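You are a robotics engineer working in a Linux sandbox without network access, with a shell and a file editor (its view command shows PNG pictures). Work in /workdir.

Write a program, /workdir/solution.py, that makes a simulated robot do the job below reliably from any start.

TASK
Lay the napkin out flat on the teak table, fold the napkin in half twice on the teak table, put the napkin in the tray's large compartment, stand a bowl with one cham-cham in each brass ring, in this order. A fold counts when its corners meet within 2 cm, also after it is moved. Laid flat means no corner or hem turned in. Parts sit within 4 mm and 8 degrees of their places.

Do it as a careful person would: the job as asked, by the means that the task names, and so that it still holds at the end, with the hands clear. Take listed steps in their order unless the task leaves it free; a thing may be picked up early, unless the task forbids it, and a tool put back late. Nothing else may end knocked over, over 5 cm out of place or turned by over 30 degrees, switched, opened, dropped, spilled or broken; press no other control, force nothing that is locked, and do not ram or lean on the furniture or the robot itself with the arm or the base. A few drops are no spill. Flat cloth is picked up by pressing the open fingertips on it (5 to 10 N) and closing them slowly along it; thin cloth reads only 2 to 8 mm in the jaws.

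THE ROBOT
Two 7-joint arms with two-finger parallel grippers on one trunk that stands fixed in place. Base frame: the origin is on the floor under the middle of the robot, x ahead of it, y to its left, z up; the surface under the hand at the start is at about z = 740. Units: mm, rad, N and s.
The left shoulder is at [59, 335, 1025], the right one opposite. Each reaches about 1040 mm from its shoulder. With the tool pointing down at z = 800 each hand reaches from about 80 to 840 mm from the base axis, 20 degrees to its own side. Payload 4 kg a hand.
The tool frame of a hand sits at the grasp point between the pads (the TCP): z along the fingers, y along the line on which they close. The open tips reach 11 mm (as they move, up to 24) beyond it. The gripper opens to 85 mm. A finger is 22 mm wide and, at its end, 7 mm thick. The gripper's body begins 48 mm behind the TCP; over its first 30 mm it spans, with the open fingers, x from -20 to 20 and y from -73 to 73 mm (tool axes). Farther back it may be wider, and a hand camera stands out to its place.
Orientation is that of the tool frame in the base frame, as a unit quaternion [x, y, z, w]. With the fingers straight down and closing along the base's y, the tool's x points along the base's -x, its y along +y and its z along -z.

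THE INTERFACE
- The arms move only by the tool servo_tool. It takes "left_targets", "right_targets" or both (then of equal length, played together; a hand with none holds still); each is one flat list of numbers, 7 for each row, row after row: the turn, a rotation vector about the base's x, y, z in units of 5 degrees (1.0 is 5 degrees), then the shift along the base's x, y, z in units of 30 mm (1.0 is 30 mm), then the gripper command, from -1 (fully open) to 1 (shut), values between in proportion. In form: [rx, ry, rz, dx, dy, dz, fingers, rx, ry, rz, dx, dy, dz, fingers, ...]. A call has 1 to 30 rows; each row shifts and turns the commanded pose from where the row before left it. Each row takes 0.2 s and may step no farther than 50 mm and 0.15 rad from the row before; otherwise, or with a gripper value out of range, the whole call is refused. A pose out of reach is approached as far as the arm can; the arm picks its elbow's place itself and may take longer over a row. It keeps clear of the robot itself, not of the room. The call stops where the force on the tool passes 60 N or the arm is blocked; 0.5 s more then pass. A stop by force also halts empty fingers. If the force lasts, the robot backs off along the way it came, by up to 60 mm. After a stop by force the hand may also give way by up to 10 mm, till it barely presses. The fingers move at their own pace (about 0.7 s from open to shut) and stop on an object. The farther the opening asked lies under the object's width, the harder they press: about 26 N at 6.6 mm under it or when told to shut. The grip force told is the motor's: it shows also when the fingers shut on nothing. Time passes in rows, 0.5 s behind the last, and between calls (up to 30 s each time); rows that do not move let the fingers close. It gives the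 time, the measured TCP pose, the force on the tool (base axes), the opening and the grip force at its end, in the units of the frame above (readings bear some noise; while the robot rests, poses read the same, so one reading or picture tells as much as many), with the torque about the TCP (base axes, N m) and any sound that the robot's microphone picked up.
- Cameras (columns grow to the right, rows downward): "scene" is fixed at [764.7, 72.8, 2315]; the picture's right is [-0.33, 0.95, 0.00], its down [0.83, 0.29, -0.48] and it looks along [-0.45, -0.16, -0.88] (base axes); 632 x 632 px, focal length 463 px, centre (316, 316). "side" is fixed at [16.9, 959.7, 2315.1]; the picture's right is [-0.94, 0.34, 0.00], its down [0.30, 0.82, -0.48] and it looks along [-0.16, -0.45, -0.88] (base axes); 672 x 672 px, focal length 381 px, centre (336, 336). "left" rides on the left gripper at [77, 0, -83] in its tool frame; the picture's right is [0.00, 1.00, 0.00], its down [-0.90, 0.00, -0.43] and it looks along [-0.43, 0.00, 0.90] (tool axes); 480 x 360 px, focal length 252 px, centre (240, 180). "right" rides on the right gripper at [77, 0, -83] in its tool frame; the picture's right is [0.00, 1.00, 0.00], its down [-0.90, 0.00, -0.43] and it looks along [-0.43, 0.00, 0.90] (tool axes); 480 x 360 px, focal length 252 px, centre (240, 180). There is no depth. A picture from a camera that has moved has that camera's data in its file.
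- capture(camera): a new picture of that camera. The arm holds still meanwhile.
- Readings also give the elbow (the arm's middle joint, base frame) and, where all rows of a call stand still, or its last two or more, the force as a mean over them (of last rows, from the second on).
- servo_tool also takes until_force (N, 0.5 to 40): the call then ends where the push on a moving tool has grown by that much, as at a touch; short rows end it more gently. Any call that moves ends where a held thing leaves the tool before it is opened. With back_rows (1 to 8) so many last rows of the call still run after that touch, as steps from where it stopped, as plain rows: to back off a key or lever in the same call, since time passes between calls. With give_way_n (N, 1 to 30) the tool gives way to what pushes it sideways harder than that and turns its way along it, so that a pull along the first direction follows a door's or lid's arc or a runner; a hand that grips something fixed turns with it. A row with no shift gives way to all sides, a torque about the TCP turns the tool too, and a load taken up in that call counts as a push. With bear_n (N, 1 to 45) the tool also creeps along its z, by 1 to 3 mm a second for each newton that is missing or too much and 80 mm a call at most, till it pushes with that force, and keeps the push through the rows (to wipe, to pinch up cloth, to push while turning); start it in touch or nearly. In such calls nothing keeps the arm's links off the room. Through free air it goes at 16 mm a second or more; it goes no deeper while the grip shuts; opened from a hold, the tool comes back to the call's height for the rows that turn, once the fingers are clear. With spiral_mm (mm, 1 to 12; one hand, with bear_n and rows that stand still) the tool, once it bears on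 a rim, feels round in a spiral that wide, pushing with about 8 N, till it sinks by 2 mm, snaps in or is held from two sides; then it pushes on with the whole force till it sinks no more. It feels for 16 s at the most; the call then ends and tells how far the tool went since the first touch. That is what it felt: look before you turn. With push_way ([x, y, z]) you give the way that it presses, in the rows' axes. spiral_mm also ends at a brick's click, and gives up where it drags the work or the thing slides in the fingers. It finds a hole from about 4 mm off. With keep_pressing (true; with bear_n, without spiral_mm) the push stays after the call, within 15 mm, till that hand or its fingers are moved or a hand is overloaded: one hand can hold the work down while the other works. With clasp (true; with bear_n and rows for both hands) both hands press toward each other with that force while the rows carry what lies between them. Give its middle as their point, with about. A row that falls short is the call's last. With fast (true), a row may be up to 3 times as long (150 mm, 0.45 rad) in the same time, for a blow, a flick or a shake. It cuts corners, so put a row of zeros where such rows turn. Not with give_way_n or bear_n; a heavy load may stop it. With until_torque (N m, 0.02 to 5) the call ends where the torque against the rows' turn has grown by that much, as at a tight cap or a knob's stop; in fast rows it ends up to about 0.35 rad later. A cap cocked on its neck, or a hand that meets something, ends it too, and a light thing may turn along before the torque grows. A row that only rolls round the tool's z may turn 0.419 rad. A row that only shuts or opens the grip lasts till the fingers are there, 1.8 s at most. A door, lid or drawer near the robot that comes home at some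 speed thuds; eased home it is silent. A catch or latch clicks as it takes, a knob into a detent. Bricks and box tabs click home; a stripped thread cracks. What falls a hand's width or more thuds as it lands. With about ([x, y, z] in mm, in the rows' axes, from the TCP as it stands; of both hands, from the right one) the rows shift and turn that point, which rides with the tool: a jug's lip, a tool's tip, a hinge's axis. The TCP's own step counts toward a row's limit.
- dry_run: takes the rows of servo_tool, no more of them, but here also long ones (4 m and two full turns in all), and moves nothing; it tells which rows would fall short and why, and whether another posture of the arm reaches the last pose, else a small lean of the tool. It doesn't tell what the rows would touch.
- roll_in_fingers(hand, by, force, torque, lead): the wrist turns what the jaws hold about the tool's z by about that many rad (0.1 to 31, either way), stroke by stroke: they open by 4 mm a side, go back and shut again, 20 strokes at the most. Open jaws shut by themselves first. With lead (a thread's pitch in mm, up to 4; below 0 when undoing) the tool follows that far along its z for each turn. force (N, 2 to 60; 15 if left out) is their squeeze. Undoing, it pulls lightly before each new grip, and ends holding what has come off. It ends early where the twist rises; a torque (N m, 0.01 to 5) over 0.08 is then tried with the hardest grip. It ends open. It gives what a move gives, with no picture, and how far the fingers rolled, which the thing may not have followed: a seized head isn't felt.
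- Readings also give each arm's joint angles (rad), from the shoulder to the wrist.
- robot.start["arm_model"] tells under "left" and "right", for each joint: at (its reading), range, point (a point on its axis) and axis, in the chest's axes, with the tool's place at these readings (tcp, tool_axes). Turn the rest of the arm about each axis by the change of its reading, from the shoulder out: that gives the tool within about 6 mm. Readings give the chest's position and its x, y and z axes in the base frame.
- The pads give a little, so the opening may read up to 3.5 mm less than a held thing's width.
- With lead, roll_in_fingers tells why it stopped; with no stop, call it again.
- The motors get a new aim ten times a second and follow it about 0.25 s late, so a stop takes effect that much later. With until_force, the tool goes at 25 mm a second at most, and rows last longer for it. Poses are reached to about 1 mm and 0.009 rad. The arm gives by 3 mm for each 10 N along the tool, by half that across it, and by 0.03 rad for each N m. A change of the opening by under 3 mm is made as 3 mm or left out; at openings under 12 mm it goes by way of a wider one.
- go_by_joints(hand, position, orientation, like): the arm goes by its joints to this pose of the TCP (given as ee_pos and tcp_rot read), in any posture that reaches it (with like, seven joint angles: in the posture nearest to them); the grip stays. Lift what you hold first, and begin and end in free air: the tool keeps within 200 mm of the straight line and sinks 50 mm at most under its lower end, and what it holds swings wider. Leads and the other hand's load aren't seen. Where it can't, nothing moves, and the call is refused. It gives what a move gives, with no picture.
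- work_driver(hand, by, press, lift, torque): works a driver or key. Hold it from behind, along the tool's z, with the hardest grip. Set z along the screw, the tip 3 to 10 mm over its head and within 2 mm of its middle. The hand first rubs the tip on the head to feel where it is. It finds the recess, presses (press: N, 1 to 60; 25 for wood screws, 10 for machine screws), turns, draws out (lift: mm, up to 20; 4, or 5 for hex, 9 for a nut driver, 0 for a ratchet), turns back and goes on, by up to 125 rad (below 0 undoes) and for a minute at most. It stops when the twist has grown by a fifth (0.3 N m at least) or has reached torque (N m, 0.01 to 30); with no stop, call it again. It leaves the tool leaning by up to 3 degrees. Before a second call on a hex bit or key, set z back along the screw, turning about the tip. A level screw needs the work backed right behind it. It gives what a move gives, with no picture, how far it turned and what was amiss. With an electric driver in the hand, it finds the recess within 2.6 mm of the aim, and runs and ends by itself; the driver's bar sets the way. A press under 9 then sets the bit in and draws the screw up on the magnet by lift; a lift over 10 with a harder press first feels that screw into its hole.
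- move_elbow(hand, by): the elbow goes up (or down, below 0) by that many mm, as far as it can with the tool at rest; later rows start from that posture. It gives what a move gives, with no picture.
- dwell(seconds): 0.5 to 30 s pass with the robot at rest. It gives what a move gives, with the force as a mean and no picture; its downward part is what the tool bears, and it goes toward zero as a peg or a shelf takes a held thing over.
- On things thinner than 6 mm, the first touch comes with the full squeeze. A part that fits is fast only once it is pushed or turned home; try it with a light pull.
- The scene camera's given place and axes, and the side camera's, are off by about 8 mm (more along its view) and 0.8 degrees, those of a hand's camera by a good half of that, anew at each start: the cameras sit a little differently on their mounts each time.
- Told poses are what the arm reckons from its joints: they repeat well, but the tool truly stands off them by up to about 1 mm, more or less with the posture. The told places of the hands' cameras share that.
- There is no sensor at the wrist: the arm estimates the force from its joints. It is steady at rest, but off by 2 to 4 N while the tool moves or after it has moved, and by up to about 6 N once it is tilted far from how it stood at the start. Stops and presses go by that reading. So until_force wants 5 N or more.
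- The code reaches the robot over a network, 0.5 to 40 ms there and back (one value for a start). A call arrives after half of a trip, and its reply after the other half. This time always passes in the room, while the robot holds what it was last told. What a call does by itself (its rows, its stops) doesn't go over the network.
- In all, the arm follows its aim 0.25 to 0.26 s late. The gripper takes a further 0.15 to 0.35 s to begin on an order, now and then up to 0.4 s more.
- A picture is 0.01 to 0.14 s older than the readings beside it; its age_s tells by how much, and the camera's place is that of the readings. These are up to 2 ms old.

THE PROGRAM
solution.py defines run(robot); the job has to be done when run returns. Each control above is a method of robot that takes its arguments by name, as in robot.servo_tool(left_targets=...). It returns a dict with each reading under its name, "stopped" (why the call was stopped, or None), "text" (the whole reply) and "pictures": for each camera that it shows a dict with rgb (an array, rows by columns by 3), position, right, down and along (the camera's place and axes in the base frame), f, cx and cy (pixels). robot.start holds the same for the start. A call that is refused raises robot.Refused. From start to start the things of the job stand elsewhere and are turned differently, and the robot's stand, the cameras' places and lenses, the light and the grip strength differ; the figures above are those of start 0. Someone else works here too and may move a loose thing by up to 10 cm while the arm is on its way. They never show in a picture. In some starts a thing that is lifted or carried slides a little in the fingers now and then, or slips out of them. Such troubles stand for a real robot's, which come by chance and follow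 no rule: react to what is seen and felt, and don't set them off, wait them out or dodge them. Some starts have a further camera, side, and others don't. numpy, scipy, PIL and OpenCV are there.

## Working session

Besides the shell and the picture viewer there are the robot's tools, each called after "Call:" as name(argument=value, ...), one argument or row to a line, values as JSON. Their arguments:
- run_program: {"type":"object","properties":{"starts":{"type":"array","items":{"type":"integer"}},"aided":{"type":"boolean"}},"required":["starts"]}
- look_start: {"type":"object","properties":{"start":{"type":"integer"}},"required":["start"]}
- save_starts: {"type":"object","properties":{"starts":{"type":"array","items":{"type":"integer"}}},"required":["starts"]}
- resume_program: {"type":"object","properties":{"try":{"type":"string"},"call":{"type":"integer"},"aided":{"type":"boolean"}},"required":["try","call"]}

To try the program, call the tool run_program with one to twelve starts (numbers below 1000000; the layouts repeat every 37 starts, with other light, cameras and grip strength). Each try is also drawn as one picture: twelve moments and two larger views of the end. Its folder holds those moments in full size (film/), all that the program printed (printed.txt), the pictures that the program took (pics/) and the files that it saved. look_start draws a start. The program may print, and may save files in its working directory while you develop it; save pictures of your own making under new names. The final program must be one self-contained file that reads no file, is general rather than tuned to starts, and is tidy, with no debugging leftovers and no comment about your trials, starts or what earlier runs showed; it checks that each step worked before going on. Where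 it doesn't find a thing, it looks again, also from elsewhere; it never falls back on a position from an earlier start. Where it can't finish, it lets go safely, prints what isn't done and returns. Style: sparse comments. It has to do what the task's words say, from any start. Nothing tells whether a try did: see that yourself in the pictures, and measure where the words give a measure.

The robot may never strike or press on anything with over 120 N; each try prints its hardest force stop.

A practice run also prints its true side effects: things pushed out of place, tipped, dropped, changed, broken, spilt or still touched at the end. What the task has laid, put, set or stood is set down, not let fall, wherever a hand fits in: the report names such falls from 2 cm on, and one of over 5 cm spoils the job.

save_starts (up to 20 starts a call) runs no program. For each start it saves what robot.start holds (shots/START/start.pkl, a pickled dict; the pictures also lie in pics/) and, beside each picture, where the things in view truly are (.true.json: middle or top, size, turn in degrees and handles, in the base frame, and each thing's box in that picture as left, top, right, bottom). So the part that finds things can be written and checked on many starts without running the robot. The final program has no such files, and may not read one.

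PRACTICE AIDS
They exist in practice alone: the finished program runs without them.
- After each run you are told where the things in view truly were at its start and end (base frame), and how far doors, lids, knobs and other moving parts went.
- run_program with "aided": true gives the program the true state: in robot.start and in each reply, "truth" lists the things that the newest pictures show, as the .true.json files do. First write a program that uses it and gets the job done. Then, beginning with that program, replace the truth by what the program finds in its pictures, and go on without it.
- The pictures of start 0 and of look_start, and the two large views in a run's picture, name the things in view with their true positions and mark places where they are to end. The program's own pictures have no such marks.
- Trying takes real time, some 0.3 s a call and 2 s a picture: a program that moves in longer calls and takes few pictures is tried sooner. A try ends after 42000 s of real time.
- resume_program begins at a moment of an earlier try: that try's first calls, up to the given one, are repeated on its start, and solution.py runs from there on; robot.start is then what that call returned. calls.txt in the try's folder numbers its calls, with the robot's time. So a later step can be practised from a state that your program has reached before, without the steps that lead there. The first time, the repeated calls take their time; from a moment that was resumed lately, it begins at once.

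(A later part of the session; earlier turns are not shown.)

```bash
cd /workdir; cat dev/p4.py
```

```text
# ---------------------------------------------------------------- the napkin

def raised(poses, by, width=None, **pace):
    return dict({hand: changed(p, z=p[2] + by, width=width) for hand, p in poses.items()}, **pace)


def upright(hand, p):
    """The pose, leaning only so that both fingertips stay equally high, with their lowest edge at its height."""
    p = leaned(hand, p, way(p[3]), 2 * int(20 - norm(p[4:6]) / 2))
    return changed(p, z=p[2] + FINGER / 2 * abs(tool_frame(p)[1].as_matrix()[2, 0]))


def first_possible(plan, options):
    for option in options[:-1]:
        with contextlib.suppress(Trouble):
            return plan(*option)
    return plan(*options[-1])


class Hold:
    """The hands that hold the napkin, moved as one."""

    def __init__(self, grips):
        self.centre = np.mean([p[:2] for p in grips.values()], 0)
        self.grips = {hand: changed(p, -self.centre) for hand, p in grips.items()}

    def but(self, wider=0.0, turn=0.0, splay=0.0):
        """The same hold, with the hands farther apart, turned, or leaning toward their own sides."""
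        spin = np.array([way(turn), way(turn + 90)])
        return Hold({hand: pose((p[:2] + wider * unit(p[:2])) @ spin, 0, p[3] + turn, 0, p[4:6] @ spin - (0, SIDE[hand] * splay))
                     for hand, p in self.grips.items()})

    def at(self, xy, height, width=0, step=30):
        leg = {'step': step}
        for hand, p in self.grips.items():
            p = changed(p, xy, CLOTH + height, width)
            p[3] = nearest(yaws(hand, p, p[3], 5), p[3])
            leg[hand] = leaned(hand, p)
            leg[hand][2] += FINGER / 2 * np.sin(np.radians(norm(leg[hand][4:6]))) + width / 2 * abs(tool_frame(leg[hand])[1].as_matrix()[2, 1])
            if height < 10:
                with contextlib.suppress(Trouble):
                    leg[hand] = upright(hand, p)
        return leg

    def laying(self, end, ahead, hanging, brush, low):
        """Legs that brush the hanging edge along the table, so that it trails, and lay the rest after it."""
        curve = ((0.85, hanging - 20), (0.62, 0.72 * hanging), (0.42, 0.54 * hanging), (0.26, 0.33 * hanging), (0.15, 0.15 * hanging))
        return [self.at(end - (0.85 * hanging + 15 + brush) * ahead, hanging + 14),
                *(self.at(end - (left * hanging + 15) * ahead, height, step=22) for left, height in curve),
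                self.at(end - 15 * ahead, low, step=14), self.at(end, low, step=9)]

    def releasing(self, end, ahead, drag):
        """Legs that set the pinches down, draw the corners out of them, and slide on until the cloth behind is smooth."""
        wide = self.but(wider=26)
        return [self.at(end, -1.5, step=7), {}, *(self.but(wider=width / 2).at(end, -1.5, width) for width in range(7, 43, 7)), {}, {},
                wide.at(end, -1.5, 42, step=4), wide.at(end + drag * ahead, -1.5, 42, step=8), {}, wide.at(end + drag * ahead, 60, 42)]


def by_corners(half, hands=HANDS):
    return Hold({hand: pose((0, half * SIDE[hand]), 0, 180 * SIDE[hand], 0) for hand in hands})


class Folder:
    """Spreads, folds and stows the napkin."""

    def __init__(self, scene, server):
        self.scene, self.arms, self.server = scene, scene.arms, server
        self.pushed, self.pulls, self.straight, self.misses, self.folded = 0.0, 0, 0, 0, False

    @property
    def front(self):
        """Where the near hem of the flat napkin is to lie."""
        return max(self.scene.table[0, 0] + 35, min(300, self.scene.table[1, 0] - 470))

    def room(self, centre, radius):
        """How wide a lane a dish leaves for the napkin beside the tray."""
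        beside = self.front - 40 - radius < centre[0] < self.front + NAPKIN + 60 + radius
        return centre[1] - radius - self.scene.tray[1, 1] if beside else np.inf

    @property
    def lane(self):
        return self.scene.tray[1, 1] + min(LANE + 25, *(self.room(*dish) for dish in self.scene.dishes())) / 2

    @property
    def middle(self):
        return np.array([self.front + NAPKIN / 2, self.lane])

    @property
    def compartment(self):
        low, high = self.scene.tray
        return np.array([high[0] - (high[1] - low[1]) / 2, (low[1] + high[1]) / 2])

    def clear_lane(self):
        """Tells whether anything had to be moved."""
        scene, moved = self.scene, False
        for index, bowl in enumerate(scene.bowls):
            if self.room(bowl, BOWL_RADIUS) < LANE - 12:
                hand = nearer_hand(bowl + (0, 200))
                spot = scene.free_spot(bowl, [hand], bowl, scene.tray[1, 1] + LANE + 15 + BOWL_RADIUS)
                self.server.move_bowl(hand, index, spot)
                moved = True
        by = min(LANE - self.room(scene.plate, PLATE_RADIUS), 40 - self.pushed)
        if by > 12:
            self.server.push_plate(by)
            self.pushed, moved = self.pushed + by, True
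        return moved

    def grip(self, hand, spot, yaw, width, lean=(0, 0)):
        """A pose with both fingertips on the cloth, clear of the dishes and the tray's walls."""
        tips = [spot + side * (width / 2 + 4) * way(yaw + 90) for side in (1, -1)]
        if not all(self.scene.free(tip, 11) for tip in tips) or not any(abs(turn - yaw) < 1 for turn in yaws(hand, spot, yaw, 360)):
            raise Trouble('the fingers have no room')
        p = pose(spot, CLOTH + self.scene.floor(spot) - TABLE, yaw, width, lean)
        if width:
            return upright(hand, p)
        p = leaned(hand, p, most=30)
        return changed(p, z=p[2] + FINGER / 2 * np.sin(np.radians(norm(p[4:6]))))

    def hover(self, grips):
        self.arms.travel({hand: leaned(hand, changed(grip, z=CLEAR)) for hand, grip in grips.items()})

    def centred(self, hand, grip):
        """The grip, shifted so that the stripe below the hand runs midway between the fingers."""
        plan = Plan([self.arms.look(hand, past_fingers=True)], CLOTH, grip, 40, 0.5)
        return changed(grip, plan.stripe(grip[:2], way(grip[3] + 90)) - grip[:2])

    def press(self, grips, force):
        """Sets the fingertips on the cloth; gives the poses at which they bear with this force."""
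        arms = self.arms
        pressed = {hand: changed(grip, z=grip[2] - 0.33 * force) for hand, grip in grips.items()}
        arms.move(raised(pressed, 28), rest=2)
        unloaded = {hand: arms.force(hand)[2] for hand in grips}
        arms.move(raised(pressed, 6, step=12), pressed, rest=2)
        for hand in grips:
            missing = force - (arms.force(hand)[2] - unloaded[hand])
            pressed[hand] = changed(pressed[hand], z=pressed[hand][2] - np.clip(0.3 * missing, -4, 2) * (abs(missing) > 2))
        return pressed

    def pinch(self, grips, still=None):
        """Presses the open fingertips on the cloth and closes them along it. Still tells on which side a tip stays put."""
        arms, pressed = self.arms, self.press(grips, PRESS)
        opening = max(grip[6] for grip in grips.values())
        legs = [{hand: changed(p, done * opening / 2 * still[hand] if still else 0, width=(1 - done) * opening)
                 for hand, p in pressed.items()} for done in np.linspace(0, 1, int(opening / 6.5) + 1)]
        arms.move(*legs, rest=2)
        for _ in range(3):
            if max(arms.width(hand) for hand in grips) > 3.2:
                arms.move(legs[-1], rest=2)
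        arms.move(raised(legs[-1], 8, step=8), rest=1)
        self.check_hold(grips)
        arms.move(raised(legs[-1], 25, step=9))

    def check_hold(self, hands):
        if min(map(self.arms.width, hands)) < 1:
            raise Trouble('the fingers do not hold the cloth')

    def hems(self, cloth):
        """Pairs of tips for the two hands, those most like the ends of the near hem first."""
        pairs = []
        for first, second in itertools.permutations(cloth.corners, 2):
            chord, arc = first.place - second.place, (second.index - first.index) % len(cloth.outline)
            if 110 < norm(chord) < NAPKIN + 25 and chord[1] > 0.2 * norm(chord) and arc < 0.55 * len(cloth.outline):
                cost = abs(arc - NAPKIN) / 150 + 0.8 * (1 - unit(chord)[1]) + 0.001 * (first.place + second.place)[0]
                pairs.append((cost - first.likeness - second.likeness, {'left': first, 'right': second}))
        return [tips for _, tips in sorted(pairs, key=lambda pair: pair[0])]

    def corner_grip(self, hand, tip, yaw):
        """A pinch that closes along the hem from this tip toward the other hand."""
        side = heading(tip.inward) + 45 * SIDE[hand]
        return self.grip(hand, tip.place + 14 * way(side) + FIRST_STRIPE * way(side - 90 * SIDE[hand]), yaw, PINCH)

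    def corner_grips(self, tips):
        """Pinches for two tips, or None where the hands cannot make them."""
        square = heading(tips['left'].place - tips['right'].place) - 90
        askew = {hand: wrapped(heading(tip.inward) + 45 * SIDE[hand] - square) for hand, tip in tips.items()}
        for most in (40, 25):
            with contextlib.suppress(Trouble):
                grips = {hand: self.corner_grip(hand, tip, square + np.clip(askew[hand], -most, most) + 180 * SIDE[hand])
                         for hand, tip in tips.items()}
                if max(map(abs, askew.values())) < most + 20 and gap_between(*grips.values()) > 30:
                    return grips

    def pinch_corners(self, grips):
        self.hover(grips)
        self.pinch(grips, {hand: way(grip[3] + 90 * SIDE[hand]) for hand, grip in grips.items()})

    def pulling(self, tips):
        """Where shut fingers start and end that slide two tips apart, or None where the hands cannot do it."""
        scene, starts, ends = self.scene, {}, {}
        along = unit(unit(tips['left'].place - tips['right'].place) + (0, 0.5))
        half = (NAPKIN / 2 - 12) * along
        middle = (tips['left'].place + tips['right'].place) / 2 + 12 * left_of(along)
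        middle = np.array([np.clip(middle[0], scene.table[0, 0] + 40 + abs(half[0]), self.front + 220),
                           np.clip(middle[1], self.lane - 145 + half[1], self.lane + 145 - half[1])])
        with contextlib.suppress(Trouble):
            for hand, tip in tips.items():
                spots = [tip.place + depth * tip.inward for depth in (14, 24, 34, 44)]
                spot = next((spot for spot in spots if scene.free(spot, 16)), spots[0])
                turn = wrapped(heading(along) - 90 - 45 * SIDE[hand] - heading(tip.inward))
                end = middle + SIDE[hand] * half + spot - spots[0]
                yaw = nearest(yaws(hand, end, heading(tip.inward) + turn + 90, 180), 210 * SIDE[hand])
                starts[hand] = self.grip(hand, spot, nearest(yaws(hand, spot, yaw - turn, 5), yaw - turn), 0)
                ends[hand] = self.grip(hand, end, yaw, 0)
            if gap_between(*starts.values()) > 8:
                return starts, ends

    def pull_apart(self, starts, ends):
        self.hover(starts)
        pressed = self.press(starts, 6)
        ends = {hand: changed(ends[hand], z=ends[hand][2] + pressed[hand][2] - starts[hand][2]) for hand in HANDS}
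        self.arms.move(pressed, dict(ends, step=9), {}, raised(ends, 30, step=15))

    def stretch(self, half, xy, height):
        """Takes the hands apart until the cloth between them is just taut."""
        pulls = []
        while half < NAPKIN / 2 - 8:
            half += 4
            self.arms.move(by_corners(half).at(xy, height))
            self.check_hold(HANDS)
            pulls.append((self.arms.force('right')[1] - self.arms.force('left')[1]) / 2)
            tension = pulls[-1] - min(2.2, np.median(pulls[:-1] or [2.2]))
            if tension > 2.3:
                return by_corners(half + (0.6 - tension) / 1.2)
        return by_corners(half)

    def spreading(self, hold, turn, brush):
        """Legs that turn the hanging napkin and lay it out with its held hem leading."""
        ahead = way(180 + turn)
        end = self.middle + (NAPKIN / 2 - 34) * ahead
        start = end - (0.85 * HANGING + 15 + brush) * ahead
        if start[0] > self.arms.wall - 120:
            raise Trouble('the wall is too near')
        turned = [hold.but(turn=done * turn, splay=done * 14 * bool(turn)) for done in (0.33, 0.67, 1)]
        legs = [hold.at(self.middle + (k + 1) / 3 * (start - self.middle), NAPKIN + 10, step=22) for k, hold in enumerate(turned)]
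        return [*legs, {'rows': 3}, *turned[-1].laying(end, ahead, HANGING, brush, 4), *turned[-1].releasing(end, ahead, 20)]

    def spread(self, grips, turn):
        """Hangs the napkin up by two tips and lays it out. Turned, it lies with a side hem toward the robot."""
        self.pinch_corners(grips)
        left, right = (self.arms.pose[hand][:2] for hand in HANDS)
        half, self.scene.napkin = np.clip(norm(left - right) / 2 - 6, 72, 93), self.middle
        self.arms.move(by_corners(half).at((0.35 * (left + right)[0] + 0.3 * self.middle[0], self.lane), 150),
                       by_corners(half).at(self.middle, NAPKIN + 20, step=36))
        hold = self.stretch(half, self.middle, NAPKIN + 20)
        ways = [(hold, side, brush) for side in (turn, -turn) for brush in (170, 130, 90, 60) if brush <= {0: 170, -90: 130, 90: 90}[side]]
        self.arms.move(*first_possible(self.spreading, ways))

    def toss(self, cloth):
        """Takes the napkin by its best tip and draws it out, so that it lies in a new way."""
        options = []
        for tip, hand in itertools.product(cloth.corners, HANDS):
            for yaw in yaws(hand, tip.place, heading(tip.inward) + 225 * SIDE[hand], 360):
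                with contextlib.suppress(Trouble):
                    options.append((abs(abs(yaw) - 180) / 900 - tip.likeness, {hand: self.corner_grip(hand, tip, yaw)}))
        options = [grips for _, grips in sorted(options, key=lambda option: option[0])]
        for hand, yaw in itertools.product(HANDS, (180, 90)):
            with contextlib.suppress(Trouble):
                options.append({hand: self.grip(hand, cloth.centre, yaw * SIDE[hand], PINCH)})
        if not options:
            raise Trouble('the napkin offers no place to pinch')
        grips = options[self.misses % len(options)]
        self.pinch_corners(grips)
        self.draw_out(*grips)

    def draw_out(self, hand):
        """Drags the napkin aslant by one tip, so that a hem from it trails toward the other hand."""
        hold, ahead = by_corners(0, [hand]), way(180 - 38 * SIDE[hand])
        end = np.array([self.front + 40, self.lane + 105 * SIDE[hand]])
        self.scene.napkin, self.folded = self.middle + (50, 0), False
        self.arms.move({OTHER[hand]: aside(OTHER[hand]), hand: leaned(hand, changed(self.arms.pose[hand], z=CLOTH + 250))})
        self.arms.move(*first_possible(hold.laying, [(end, ahead, hanging, 60, 4) for hanging in (330, 250, 170)]), *hold.releasing(end, ahead, 10))

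    def let_go(self):
        """Lays down cloth that is still held up."""
        arms = self.arms
        hands = [hand for hand, p in arms.pose.items() if p[6] < 1 and arms.width(hand) > 0.6 and p[2] > CLOTH + 40]
        if len(hands) == 1:
            self.draw_out(*hands)
        elif hands:
            self.scene.napkin = self.middle
            hold = Hold(arms.pose)
            arms.move(hold.at(self.middle + (80, 0), arms.pose['left'][2] - CLOTH), hold.at(self.middle - (100, 0), 14))

    def open_up(self, cloth):
        """Takes one step toward a flat napkin. A hem hangs straight below a true corner, and the next hang is by that hem."""
        for tips in self.hems(cloth)[:4] if self.misses < 2 and not self.folded else ():
            grips, pull = self.corner_grips(tips), self.pulling(tips)
            chord = norm(tips['left'].place - tips['right'].place)
            heaped = cloth.area < 0.5 * NAPKIN ** 2 and chord < 280
            if pull and self.pulls < (heaped if grips else 2):
                self.pulls += 1
                return self.pull_apart(*pull)
            if grips:
                clean = all(tip.clean for tip in tips.values()) or chord > 296 and min(tip.square for tip in tips.values()) > 0.65
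                self.pulls, self.straight = 0, self.straight + 1 if clean and self.straight < 2 else 0
                return self.spread(grips, 0 if self.straight else 90 * SIDE[max(HANDS, key=lambda hand: tips[hand].likeness)])
        self.pulls = 0
        self.toss(cloth)

    def attempt(self, step, cloth):
        """Takes a step, recovers if need be, and looks at what came of it."""
        try:
            step(cloth)
            self.misses = 0
        except Trouble as trouble:
            self.misses += 1
            recover(self, trouble)
        return self.scene.look_at_napkin()

    def lay_flat(self):
        self.scene.survey()
        cloth = self.scene.look_at_napkin(None if self.clear_lane() else self.scene.shots[-2:])
        for _ in range(12):
            off = cloth.centre - self.middle
            if cloth.lies_flat() and off[0] < 50 and abs(off[1]) < 40 and abs(cloth.skew()) < 20 and self.misses < 3:
                return cloth
            cloth = self.attempt(self.open_up, cloth)
            if self.clear_lane():
                cloth = self.scene.look_at_napkin()
        raise Trouble('the napkin does not lie flat')

    def folding(self, hold, turn, end, ahead, hanging, brush):
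        """Legs that lift the napkin by its middle, so that the halves hang together, lay them down and tip the crease over."""
        lift, hold = hold.at(hold.centre, hanging + 28, step=20), hold.but(turn=turn)
        start, *legs = hold.laying(end, ahead, hanging, brush, 13)
        return ([lift, dict(raised({hand: start[hand] for hand in hold.grips}, 14), step=20), {'rows': 4}, start, *legs],
                [dict(hold.at(end + 12 * ahead, 13, 24), rows=2), {}, {}, hold.at(end + 43 * ahead, 14, 24, step=12),
                 hold.at(end + 43 * ahead, 60, 24)])

    def fold(self, grips, moves, centre):
        self.pinch(grips)
        self.folded, self.scene.napkin = True, centre
        for legs in moves:
            self.arms.move(*legs)

    def fold_first(self, cloth):
        near_right, far_right, far_left, near_left = cloth.quadrangle()
        along = unit(far_right + far_left - near_right - near_left)
        middles = {'left': (near_left + far_left) / 2, 'right': (near_right + far_right) / 2}
        grips = {}
        for hand, side in SIDE.items():
            yaw = heading(along) + 90 * side
            grips[hand] = self.grip(hand, middles[hand] - 15 * way(yaw), yaw, PINCH)
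        self.hover(grips)
        grips = {hand: self.centred(hand, grip) for hand, grip in grips.items()}
        end = np.array([self.front + 50, self.lane])
        self.fold(grips, self.folding(Hold(grips), -heading(along), end, way(180), HALF_HANGING, 110), end + (50, 0))

    def fold_second(self, cloth):
        """Takes the napkin's centre, where the layers are joined, and tips it so that all corners hang straight below."""
        near_right, far_right, far_left, near_left = cloth.quadrangle()
        out = left_of(unit(near_right + far_right - far_left - near_left))
        spot, end = (near_right + near_left) / 2 + 24 * out, np.array([self.front + 100, self.scene.tray[1, 1] + 72])
        options = []
        for hand, lean in itertools.product(HANDS, (22, 28, 34)):
            with contextlib.suppress(Trouble):
                grip = self.grip(hand, spot, heading(out) + 180 * SIDE[hand], PINCH, lean * out)
                tipped = pose(spot + 60 * out, 0, grip[3], 0, grip[4:6] - 42 * out)
                moves = self.folding(Hold({hand: tipped}), -heading(out), end, way(-90), QUARTER_HANGING, 80)
                strain = max(norm(leg[hand][4:6] - (tipped[4:6] @ out, 0)) for leg in moves[0][1:] if hand in leg)
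                options.append((strain + 0.3 * lean + 0.01 * norm(spot - SHOULDER[hand][:2]), hand, grip, moves))
        if not options:
            raise Trouble('the napkin is out of reach')
        _, hand, grip, moves = min(options, key=lambda option: option[0])
        self.hover({hand: grip})
        self.fold({hand: self.centred(hand, grip)}, moves, end + (0, 80))

    def stow(self, cloth):
        """Scoops up the second crease and draws the napkin over the rim into the large compartment."""
        corners = cloth.quadrangle()
        corners = np.roll(corners, -np.argmax([unit(corners[k - 3] - corners[k]) @ way(25) for k in range(4)]), 0)
        crease = unit(corners[1] - corners[0])
        spot, end = corners[:2].mean(0) - 8 * crease + 12 * left_of(crease), self.compartment + (-8, -56)
        hand = min(HANDS, key=lambda hand: max(norm(place - SHOULDER[hand][:2]) for place in (spot, end)))
        grips = {hand: self.grip(hand, spot, heading(crease) + 180 * SIDE[hand], 40) + (0, 0, 0.5, 0, *(7 * left_of(crease)), 0)}
        self.hover(grips)
        self.pinch(grips, {hand: left_of(crease)})
        hold, self.scene.napkin = by_corners(0, [hand]), self.compartment
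        self.arms.move(hold.at((end[0], self.scene.tray[1, 1]), 42, step=12), hold.at(end + (0, 40), 36, step=16), hold.at(end, 14, step=10))
        self.arms.move(dict(hold.at(end - (0, 10), 14, 24), rows=2), {}, {}, hold.at(end - (0, 24), 20, 24, step=8),
                       hold.at(end - (0, 40), 26, 24, step=8), hold.at(end - (0, 40), 70, 24))

    def stowed(self, cloth):
        return cloth.measures(NAPKIN / 2, NAPKIN / 2, 30) and abs(cloth.outline - self.compartment).max() < 106

    def fold_and_stow(self):
        cloth = self.lay_flat()
        states = (Cloth.lies_flat, lambda cloth: cloth.measures(NAPKIN / 2, NAPKIN, 16),
                  lambda cloth: cloth.measures(NAPKIN / 2, NAPKIN / 2, 22), self.stowed)
        for step, before, after in zip((self.fold_first, self.fold_second, self.stow), states, states[1:]):
            for _ in range(3):
                cloth = self.attempt(step, cloth)
                if after(cloth) or not before(cloth):
                    break
            if not after(cloth):
                raise Trouble('the napkin does not lie as it should')


def recover(folder, trouble):
    """Sets down what the hands hold and opens them."""
    print('Trying again:', trouble)
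    arms = folder.arms
    for step in (folder.server.put_back, folder.let_go):
        with contextlib.suppress(Trouble):
            step()
    for hand in HANDS:
        with contextlib.suppress(Trouble):
            p = arms.pose[hand]
            if p[6] < OPEN:
                arms.move({hand: changed(p, z=p[2] + 3, width=min(OPEN, max(p[6], arms.width(hand) + 12, 34))), 'rows': 2}, rest=2)


def run(robot):
    scene = Scene(Arms(robot))
    server = Server(scene)
    folder = Folder(scene, server)
    for job, tries, name in ((folder.fold_and_stow, TRIES, 'the napkin is not folded twice and in the tray'),
                             (server.serve, 8, 'the bowls are not in the rings with a cham-cham each')):
        for _ in range(tries):
            try:
                job()
                break
            except Trouble as trouble:
                recover(folder, trouble)
        else:
            print('Not done:', name)
    with contextlib.suppress(Trouble):
        scene.arms.travel({})
```

```bash
cd /workdir; cat dev/p1.py
```

```text
"""Lay out and fold the napkin, put it in the tray, and serve two bowls of cham-cham."""
import contextlib
import itertools

import cv2
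import numpy as np
from scipy import ndimage
from scipy.optimize import minimize
from scipy.spatial.transform import Rotation

TABLE, TABLE_SIZE = 740.0, np.array([580.0, 955.0])
NAPKIN, FIRST_STRIPE = 310.0, 31.0
TRAY_FLOOR, TRAY_RIM, TRAY_SIZE = TABLE + 4, TABLE + 18, (310.0, 210.0)
RING_TOP, RING_INNER, RING_OUTER = TABLE + 8, 36.0, 41.0
BOWL_RADIUS, BOWL_HEIGHT = 37.5, 28.0
PLATE_RADIUS, PLATE_RIM, PLATE_FLOOR = 70.0, TABLE + 16, TABLE + 5
SWEET_LENGTH, SWEET_WIDTH, SWEET_HEIGHT = 46.0, 24.0, 20.0

HANDS = ('left', 'right')
SIDE = {'left': 1, 'right': -1}
OTHER = {'left': 'right', 'right': 'left'}
SHOULDER = {hand: np.array([59.0, 335.0 * side, 1025.0]) for hand, side in SIDE.items()}
CAMERA_AT = np.array([77.0, 0.0, -83.0])
CAMERA_AXES = np.array([[0, 1, 0], [-0.9027, 0, -0.4302], [-0.4302, 0, 0.9027]])
UPPER_ARM, FOREARM, WRIST = 420.8, 314.4, 309.5
DOWN = Rotation.from_quat([0, 1, 0, 0])
OPEN = 85.0
CLEAR, CARRY = TABLE + 100, 38.0
CLOTH, LANE = TABLE + 1.4, 355.0
FINGER, PINCH, PRESS = 22.0, 46.0, 7.5
HANGING, HALF_HANGING, QUARTER_HANGING = 256.0, 136.0, 190.0
TRIES = 4


class Trouble(Exception):
    """A step did not work out."""


def norm(v):
    return float(np.linalg.norm(v))


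def unit(v):
    return np.asarray(v, float) / (norm(v) + 1e-9)


def heading(v):
    return float(np.degrees(np.arctan2(v[1], v[0])))


def way(degrees):
    return np.array([np.cos(np.radians(degrees)), np.sin(np.radians(degrees))])


def wrapped(degrees):
    return (degrees + 180) % 360 - 180


def left_of(v):
    return np.array([-v[1], v[0]])


# ---------------------------------------------------------------- pictures

def mount_offset(picture):
    """Shift (mm) and roll (rad) of a hand camera on its mount, from the edges of the open pads."""
    edges = [((11, 44, 6), (11, 44, -23.5), (0, 1, 0), 2), ((11, 49.2, -2), (11, 49.2, -23.5), (0, -1, 0), 2),
             ((11, 45, -25.5), (11, 48.2, -25.5), (0, 0, 1), 2), ((11, 43, 8.7), (11, 44, 8.7), (0, 0, 1), 0),
             ((-11, 42.5, 4), (-11, 42.5, -20), (-1, 0, 0), 0), ((7, 42.5, 11.8), (-6, 42.5, 11.8), (0, 0, 1), 0)]
    pairs, channels = [], []
    for (start, end, brighter, channel), side in itertools.product(edges, (1, -1)):
        line = np.linspace(start, end, 8)
        pairs.append(np.stack([line + 0.5 * np.array(brighter), line - 0.5 * np.array(brighter)]) * (1, side, 1))
        channels += [channel] * 8
    points = (np.concatenate(pairs, 1) - CAMERA_AT) @ CAMERA_AXES.T
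    root = np.sqrt(picture['rgb'].astype(np.float32))

    def contrast(image, guesses, enough):
        seen = points - guesses[:, None, None, :3]
        u, v = np.moveaxis(seen[..., :2] / seen[..., 2:] * picture['f'], -1, 0)
        roll = guesses[:, 3, None, None] / 200
        where = [picture['cy'] - 0.5 + v + roll * u, picture['cx'] - 0.5 + u - roll * v, np.broadcast_to(channels, u.shape)]
        level = ndimage.map_coordinates(image, where, order=1)
        return np.tanh((level[:, 0] - level[:, 1]) / enough).mean(1)

    grid = np.mgrid[-11:12, -11:12, -18:19:2, 0:1].reshape(4, -1).T.astype(float)
    likely = -0.004 * ((grid[:, :3] / (3, 3, 6)) ** 2).sum(1)
    best = grid[np.argmax(contrast(cv2.GaussianBlur(root, (0, 0), 1.5), grid, 0.5) + likely)]
    fine = cv2.GaussianBlur(root, (0, 0), 0.8)
    best = minimize(lambda guess: -contrast(fine, guess[None], 20)[0], best, method='Nelder-Mead',
                    options={'initial_simplex': np.vstack([best, best + np.eye(4)]), 'xatol': 0.03, 'fatol': 5e-5}).x
    return best[:3] - (0, 0, 1), best[3] / 200


class Shot:
    """A picture from a hand camera, with the mount's offset taken out."""

    def __init__(self, picture, offset, past_fingers=False):
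        axes = np.array([picture['right'], picture['down'], picture['along']], float)
        self.rgb = picture['rgb'].astype(np.float32)
        self.centre = np.array(picture['position']) + offset[0] @ axes
        self.axes = Rotation.from_rotvec([0, 0, offset[1]]).as_matrix() @ axes
        self.f, self.cx, self.cy = picture['f'], picture['cx'], picture['cy']
        self.past_fingers = past_fingers

    def sample(self, points):
        """The colours at these points, and which of them are in view and clear of the open fingers."""
        seen = (points - self.centre) @ self.axes.T
        u, v = np.moveaxis(seen[..., :2] / np.maximum(seen[..., 2:], 1) * self.f, -1, 0)
        inside = (abs(u) < self.cx - 2) & (abs(v) < self.cy - 2)
        clear = (v < 25 + 0.5 * np.maximum(abs(u) - 135, 0)) | ((abs(u) < 64) & (v < 130)) | self.past_fingers
        colours = cv2.remap(self.rgb, (u + self.cx - 0.5).astype(np.float32), (v + self.cy - 0.5).astype(np.float32),
                            cv2.INTER_CUBIC)
        return np.maximum(colours, 0), inside & clear


class Plan:
    """The level z seen from straight above, put together from shots. Rows run along x, columns along y."""

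    def __init__(self, shots, z, centre, half, scale):
        size = np.broadcast_to(2 * np.asarray(half) / scale, 2).astype(int)
        self.shots, self.scale, self.origin = shots, scale, np.asarray(centre[:2], float) - half
        self.xy = self.origin + scale * np.moveaxis(np.mgrid[:size[0], :size[1]], 0, -1)
        points = np.dstack([self.xy, np.full(size, z)])
        self.rgb, best = np.zeros((*size, 3), np.float32), np.zeros(size)
        for shot in shots:
            colours, clear = shot.sample(points)
            shared = clear & (best > 0)
            pale = shared & np.all([rgb.min(-1) > 0.5 * rgb.max(-1) + 10 for rgb in (colours, self.rgb)], 0)
            shared = pale if pale.sum() * scale ** 2 > 6000 else shared
            if shared.sum() > 500:
                colours *= np.median((self.rgb[shared] + 4) / (colours[shared] + 4), 0)
            steepness = clear * (shot.centre[2] - z) / np.linalg.norm(points - shot.centre, axis=-1)
            self.rgb[steepness > best] = colours[steepness > best]
            best = np.maximum(best, steepness)
        self.seen = best > 0
        level = np.log(self.blur(self.rgb, 1.0) + 4)
        self.red, self.yellow, self.light = level[..., 0] - level[..., 1], level[..., 1] - level[..., 2], level[..., 1]
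        self.woody = np.minimum(self.red, self.yellow)
        self.teal = self.seen & (self.red < -0.3)
        self.brass = self.seen * np.clip((self.yellow - np.maximum(self.red, 0) - 0.1) / 0.3, 0, 1)

    def blur(self, image, mm):
        return cv2.GaussianBlur(image.astype(np.float32), (0, 0), mm / self.scale)

    def disc(self, mm):
        width = 2 * max(1, round(mm / self.scale)) + 1
        return cv2.getStructuringElement(cv2.MORPH_ELLIPSE, (width, width))

    def shape(self, mask, operation, mm):
        return cv2.morphologyEx(mask.astype(np.uint8), operation, self.disc(mm)) > 0

    def within(self, centre, radius):
        return np.linalg.norm(self.xy - centre, axis=-1) < radius

    def at(self, image, points):
        index = (np.asarray(points) - self.origin) / self.scale
        return ndimage.map_coordinates(image.astype(np.float32), np.moveaxis(index, -1, 0), order=1)

    def peaks(self, score, least, apart):
        found, score = [], score.copy()
        while score.max() > least:
            index = np.unravel_index(np.argmax(score), score.shape)
            found.append(self.xy[index])
            score[self.within(self.xy[index], apart)] = least
        return found

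    def ovals(self, length, width, headings=(0,), fill=None):
        """For each heading and centre, how well an oval with these half axes runs along edges and encloses the fill."""
        root = self.blur(np.sqrt(self.rgb), max(0.8, 0.7 * self.scale))
        gx, gy = (np.gradient(root, axis=axis) for axis in (0, 1))
        gain = self.shape(self.seen, cv2.MORPH_ERODE, 3 * self.scale) / ((gx ** 2 + gy ** 2).sum(-1) + 0.25)
        edges = ((gx + 1j * gy) ** 2).sum(-1) * gain
        reach = int(length / self.scale) + 6
        grid = self.scale * np.moveaxis(np.mgrid[-reach:reach + 1, -reach:reach + 1], 0, -1)
        scores = []
        for along in map(way, headings):
            level = np.linalg.norm(grid @ np.array([along / length, left_of(along) / width]).T, axis=-1)
            normal = np.gradient(level, axis=0) + 1j * np.gradient(level, axis=1) + 1e-9
            outside = (level - 1) / abs(normal)
            band = np.exp(-0.5 * outside ** 2)
            turn = band * (normal / abs(normal)) ** 2 / band.sum()
            scores.append(correlate(edges.real, turn.real) + correlate(edges.imag, turn.imag))
            if fill is not None:
                inner, outer = outside < 0, (outside > 0) & (outside < 5)
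                scores[-1] += correlate(fill, inner / inner.sum() - outer / outer.sum())
        return np.array(scores)

    def stripe(self, point, across):
        """The middle of the napkin's stripe that runs past a point, or the point itself where none shows."""
        offsets = np.arange(-28, 28, 0.25)
        band = point + offsets[:, None, None] * across + np.outer(np.arange(-9, 10), left_of(across))
        profile = np.median(self.at(self.red - self.yellow, band), 1)
        profile = (ndimage.gaussian_filter1d(profile, 10) - ndimage.gaussian_filter1d(profile, 32)) * (abs(offsets) < 20)
        return point + offsets[np.argmax(profile)] * across * (profile.max() > 0.015)

    def share(self, mask, radius):
        """For each centre, the share of a disc that the mask covers."""
        return correlate(mask & self.seen, self.disc(radius) / self.disc(radius).sum())


def correlate(image, kernel):
    return cv2.filter2D(image.astype(np.float32), -1, kernel, borderType=cv2.BORDER_CONSTANT)


def largest(mask, weight=None):
    labels, count = ndimage.label(mask)
    if not count:
        return mask
    return labels == 1 + np.argmax(ndimage.sum(mask if weight is None else weight, labels, range(1, count + 1)))


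def find_table(plan):
    """Lower and upper corner of the teak top: the box of its size that holds the most light wood."""
    wood = plan.seen & (plan.woody > 0.2)
    if wood.sum() * plan.scale ** 2 < 40000:
        return None
    wood &= plan.light > np.percentile(plan.light[wood], 70) - 0.65
    wood &= plan.woody > 0.5 * np.median(plan.woody[wood])
    score = ndimage.uniform_filter(wood - 0.3 * plan.seen, np.round(TABLE_SIZE / plan.scale).astype(int), mode='constant')
    return plan.xy[score > score.max() - 0.001].mean(0) + np.outer((-0.5, 0.5), TABLE_SIZE)


def find_tray(plan, allowed):
    """Lower and upper corner of the tray's rim. Its floor may be white with glare, so the walls have to do."""
    walls = plan.shape(plan.seen & allowed & (plan.red < -0.25), cv2.MORPH_OPEN, 1.5)
    tray = walls & largest(plan.shape(walls, cv2.MORPH_DILATE, 9))
    if not tray.any() or abs(np.ptp(plan.xy[tray], axis=0) - TRAY_SIZE).max() > 18:
        return None
    return np.array([plan.xy[tray].min(0), plan.xy[tray].max(0)])


def find_rings(plan):
    reach = int((RING_OUTER + 6) / plan.scale)
    radius = plan.scale * np.hypot(*np.mgrid[-reach:reach + 1, -reach:reach + 1])
    ring = (radius > RING_INNER) & (radius < RING_OUTER)
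    around = (abs(radius - RING_INNER + 3) < 2) | (abs(radius - RING_OUTER - 3) < 2)
    score = correlate(plan.blur(plan.brass, 0.8), ring / ring.sum() - around / around.sum())
    return plan.peaks(score, 0.25, 2 * RING_OUTER)


def find_dishes(plan, radius, allowed=True):
    """Centres of round grey or white dishes, the clearest first. An empty ring in glare is none."""
    grey = plan.share((plan.red < 0.3) & ~plan.teal & (plan.light > 3), radius - 4)
    around = plan.share(plan.brass > 0.5, 45) - 0.44 * plan.share(plan.brass > 0.5, 30)
    wood = plan.share(plan.red > 0.3, radius + 25)
    return [centre for centre in plan.peaks(plan.ovals(radius, radius)[0] * (grey > 0.4) * allowed, 0.4, 1.7 * radius)
            if plan.at(grey, [centre]) > 0.6 and plan.at((around < 0.1) | (wood > 0.3), [centre])]


def find_sweets(plan, allowed=True):
    """Centre and heading of each cham-cham, the clearest first."""
    headings = np.arange(0, 180, 6)
    cream = np.clip((plan.yellow - plan.red) / 0.2, 0, 1.2) * (plan.red < 0.36) * ~plan.teal
    scores = plan.ovals(SWEET_LENGTH / 2, SWEET_WIDTH / 2, headings, cream)
    best = scores.max(0) * (plan.share(cream > 0.4, 8) > 0.7) * allowed
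    return [(centre, headings[np.argmax([plan.at(score, [centre])[0] for score in scores])])
            for centre in plan.peaks(best, 0.85, SWEET_WIDTH - 2)]


class Corner:
    """A tip of the napkin's outline: its place, the ways its two edges leave it, and how like a true corner it is."""

    def __init__(self, index, place, ahead, back):
        self.index, self.place, self.ahead, self.back = index, place, ahead, back
        self.inward = unit(left_of(ahead) - left_of(back))
        self.angle = float(np.degrees(np.arccos(np.clip(ahead @ back, -1, 1))))
        self.square = self.pattern = 0.0

    @property
    def clean(self):
        return self.square > 0.7 and self.pattern > 0.64

    @property
    def likeness(self):
        return self.square + max(self.pattern, 0)


class Cloth:
    """The napkin as it lies in a plan."""

    def __init__(self, plan, allowed):
        self.plan = plan
        pale = plan.seen & allowed & (plan.red > -0.2) & (plan.light > 2.6)
        pink = plan.red - plan.yellow
        stripes = pale & (pink > 0.03) & (plan.woody < 0.35)
        weight = pale & (plan.red > -0.05) & (pink > -0.3)
        pink = np.maximum(pink - plan.blur(pink * weight, 9) / (plan.blur(weight, 9) + 1e-3), 0) * weight
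        stripes &= plan.blur(pink, 1.3) > 0.09
        core = largest(plan.shape(pale & (plan.woody < 0.3), cv2.MORPH_OPEN, 4), stripes)
        if (core & stripes).sum() * plan.scale ** 2 < 300:
            raise Trouble('the napkin is not in view')
        around = plan.shape(stripes & core, cv2.MORPH_DILATE, 5)
        white = np.median(plan.woody[around])
        self.mask = self.grow(around & (plan.woody < white + 0.07) & (plan.red > white - 0.1), ~pale, white)
        self.pink = plan.blur(np.minimum(pink, 0.14) * self.mask, 1.5)
        self.area = self.mask.sum() * plan.scale ** 2
        self.centre = plan.xy[self.mask].mean(0)
        self.whole = not (plan.shape(self.mask, cv2.MORPH_DILATE, 4) & ~np.pad(plan.seen[1:-1, 1:-1], 1)).any()
        self.outline = self.trace()
        self.corners = self.find_corners()

    def grow(self, seeds, barred, white):
        """Floods from the stripes and from plain wood and tray, so that glare beside the cloth is left out."""
        plan = self.plan
        plain = (plan.woody > white + 0.23) | (plan.red < white - 0.2)
        markers = np.where(barred | plan.shape(plain, cv2.MORPH_ERODE, 2), 1, 2 * seeds)
        relief = np.dstack([250 * plan.woody + 60, 70 * np.log(plan.blur(plan.rgb[..., 2], 1) + 4) - 150, 0 * plan.woody])
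        flooded = cv2.watershed(np.clip(relief, 0, 255).astype(np.uint8), markers.astype(np.int32))
        mask = plan.blur(np.select([flooded == 2, flooded < 0], [1, 0.5]), 1.2) > 0.5
        return ndimage.binary_fill_holes(largest(plan.shape(mask, cv2.MORPH_OPEN, 2), seeds))

    def trace(self):
        """The outline, counterclockwise, a point for each millimetre."""
        contour = max(cv2.findContours(self.mask.astype(np.uint8), cv2.RETR_EXTERNAL, cv2.CHAIN_APPROX_NONE)[0], key=len)
        points = self.plan.origin + self.plan.scale * contour[:, 0, ::-1]
        if cv2.contourArea(points.astype(np.float32), oriented=True) < 0:
            points = points[::-1]
        points = ndimage.gaussian_filter1d(points, 1.0, axis=0, mode='wrap')
        run = np.r_[0, np.cumsum(np.linalg.norm(np.diff(points, axis=0), axis=1))]
        return np.column_stack([np.interp(np.arange(0, run[-1]), run, column) for column in points.T])

    def find_corners(self):
        outline = self.outline
        ahead, back = np.roll(outline, -14, 0) - outline, np.roll(outline, 14, 0) - outline
        inner = np.degrees(np.arctan2(back[:, 1], back[:, 0]) - np.arctan2(ahead[:, 1], ahead[:, 0])) % 360
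        tips = list(np.flatnonzero((inner < 140) & (inner == ndimage.minimum_filter1d(inner, 25, mode='wrap'))))
        for farthest in np.argmax(outline @ way(np.arange(45, 360, 90)), 0):
            if all(norm(outline[farthest] - outline[tip]) > 40 for tip in tips):
                tips.append(farthest)
        corners = []
        for index in tips:
            arms = [np.take(outline, index + sign * np.arange(5, 26), 0, mode='wrap') for sign in (1, -1)]
            ways = [unit(arm[10:].mean(0) - arm[:11].mean(0)) for arm in arms]
            normals = np.array([left_of(w) for w in ways])
            place = np.linalg.lstsq(normals, [n @ arm.mean(0) for n, arm in zip(normals, arms)], rcond=None)[0]
            corner = Corner(index, place if norm(place - outline[index]) < 7 else outline[index], *ways)
            self.judge(corner)
            corners.append(corner)
        return corners

    def judge(self, corner):
        """Compares the outline with a right angle, and the stripes with those of a true corner."""
        sides = np.array([way(heading(corner.inward) + turn) for turn in (-45, 45)])
        grid = np.moveaxis(np.mgrid[-13:28:2, -13:28:2], 0, -1)
        cloth, quadrant = self.plan.at(self.mask, corner.place + grid @ sides), (grid > 0).all(-1)
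        weight = np.exp(-np.linalg.norm(grid, axis=-1) / 15)
        corner.square = 1 - (weight * abs(cloth - quadrant)).sum() / (weight * quadrant).sum()
        sides = np.array([way(heading(corner.inward) + turn * np.clip(corner.angle, 76, 104)) for turn in (-0.5, 0.5)])
        grid = np.moveaxis(np.mgrid[4:52:2, 4:52:2], 0, -1)
        seen = (self.plan.at(self.pink, corner.place + grid @ sides) + 1e-6 * grid[..., 0]).ravel()
        corner.pattern = max(np.corrcoef(seen, np.exp(-0.5 * ((grid - stripes) / 4) ** 2).sum(-1).ravel())[0, 1]
                             for stripes in itertools.product(FIRST_STRIPE + np.array([-4, -1, 2, 5]), repeat=2))

    def quadrangle(self):
        """The corners near right, far right, far left and near left, by lines fitted to the sides."""
        box = cv2.boxPoints(cv2.minAreaRect(self.outline.astype(np.float32)))
        if cv2.contourArea(box, oriented=True) < 0:
            box = box[::-1]
        box = np.roll(box, -np.argmax((np.roll(box, -1, 0) - box)[:, 0] / np.linalg.norm(np.roll(box, -1, 0) - box, axis=1)), 0)
        sides = np.roll(box, -1, 0) - box
        gaps = np.array([(self.outline - start) @ left_of(unit(side)) for start, side in zip(box, sides)])
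        lines = []
        for k in range(4):
            points = self.outline[np.argmin(gaps, 0) == k]
            line = cv2.fitLine(points.astype(np.float32), cv2.DIST_HUBER, 0, 0.01, 0.01).ravel()
            lines.append((left_of(line[:2]), left_of(line[:2]) @ line[2:]))
        return np.array([np.linalg.lstsq([lines[k - 1][0], lines[k][0]], [lines[k - 1][1], lines[k][1]], rcond=None)[0]
                         for k in range(4)])

    def measures(self, short, long, spare):
        """Whether the napkin fills a rectangle of this size and stands out by no more than so much."""
        sides = np.sort(cv2.minAreaRect(self.outline.astype(np.float32))[1]) - (short, long)
        return self.whole and sides.min() > -10 and sides.max() < spare and self.area > 0.92 * short * long

    def skew(self):
        corners = self.quadrangle()
        return heading(corners[1:3].sum(0) - corners[::3].sum(0))

    def lies_flat(self):
        tips = [min(self.corners, key=lambda tip: norm(tip.place - corner)) for corner in self.quadrangle()]
        sides = np.array([norm(tips[k].place - tips[k - 1].place) for k in range(4)])
        diagonals = [norm(tips[k].place - tips[k + 2].place) for k in range(2)]
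        return (self.whole and self.area > 0.98 * NAPKIN ** 2 and abs(sides - NAPKIN - 1).max() < 15
                and np.ptp(diagonals) < 26 and all(tip.square > 0.68 and tip.pattern > 0.55 for tip in tips))
```

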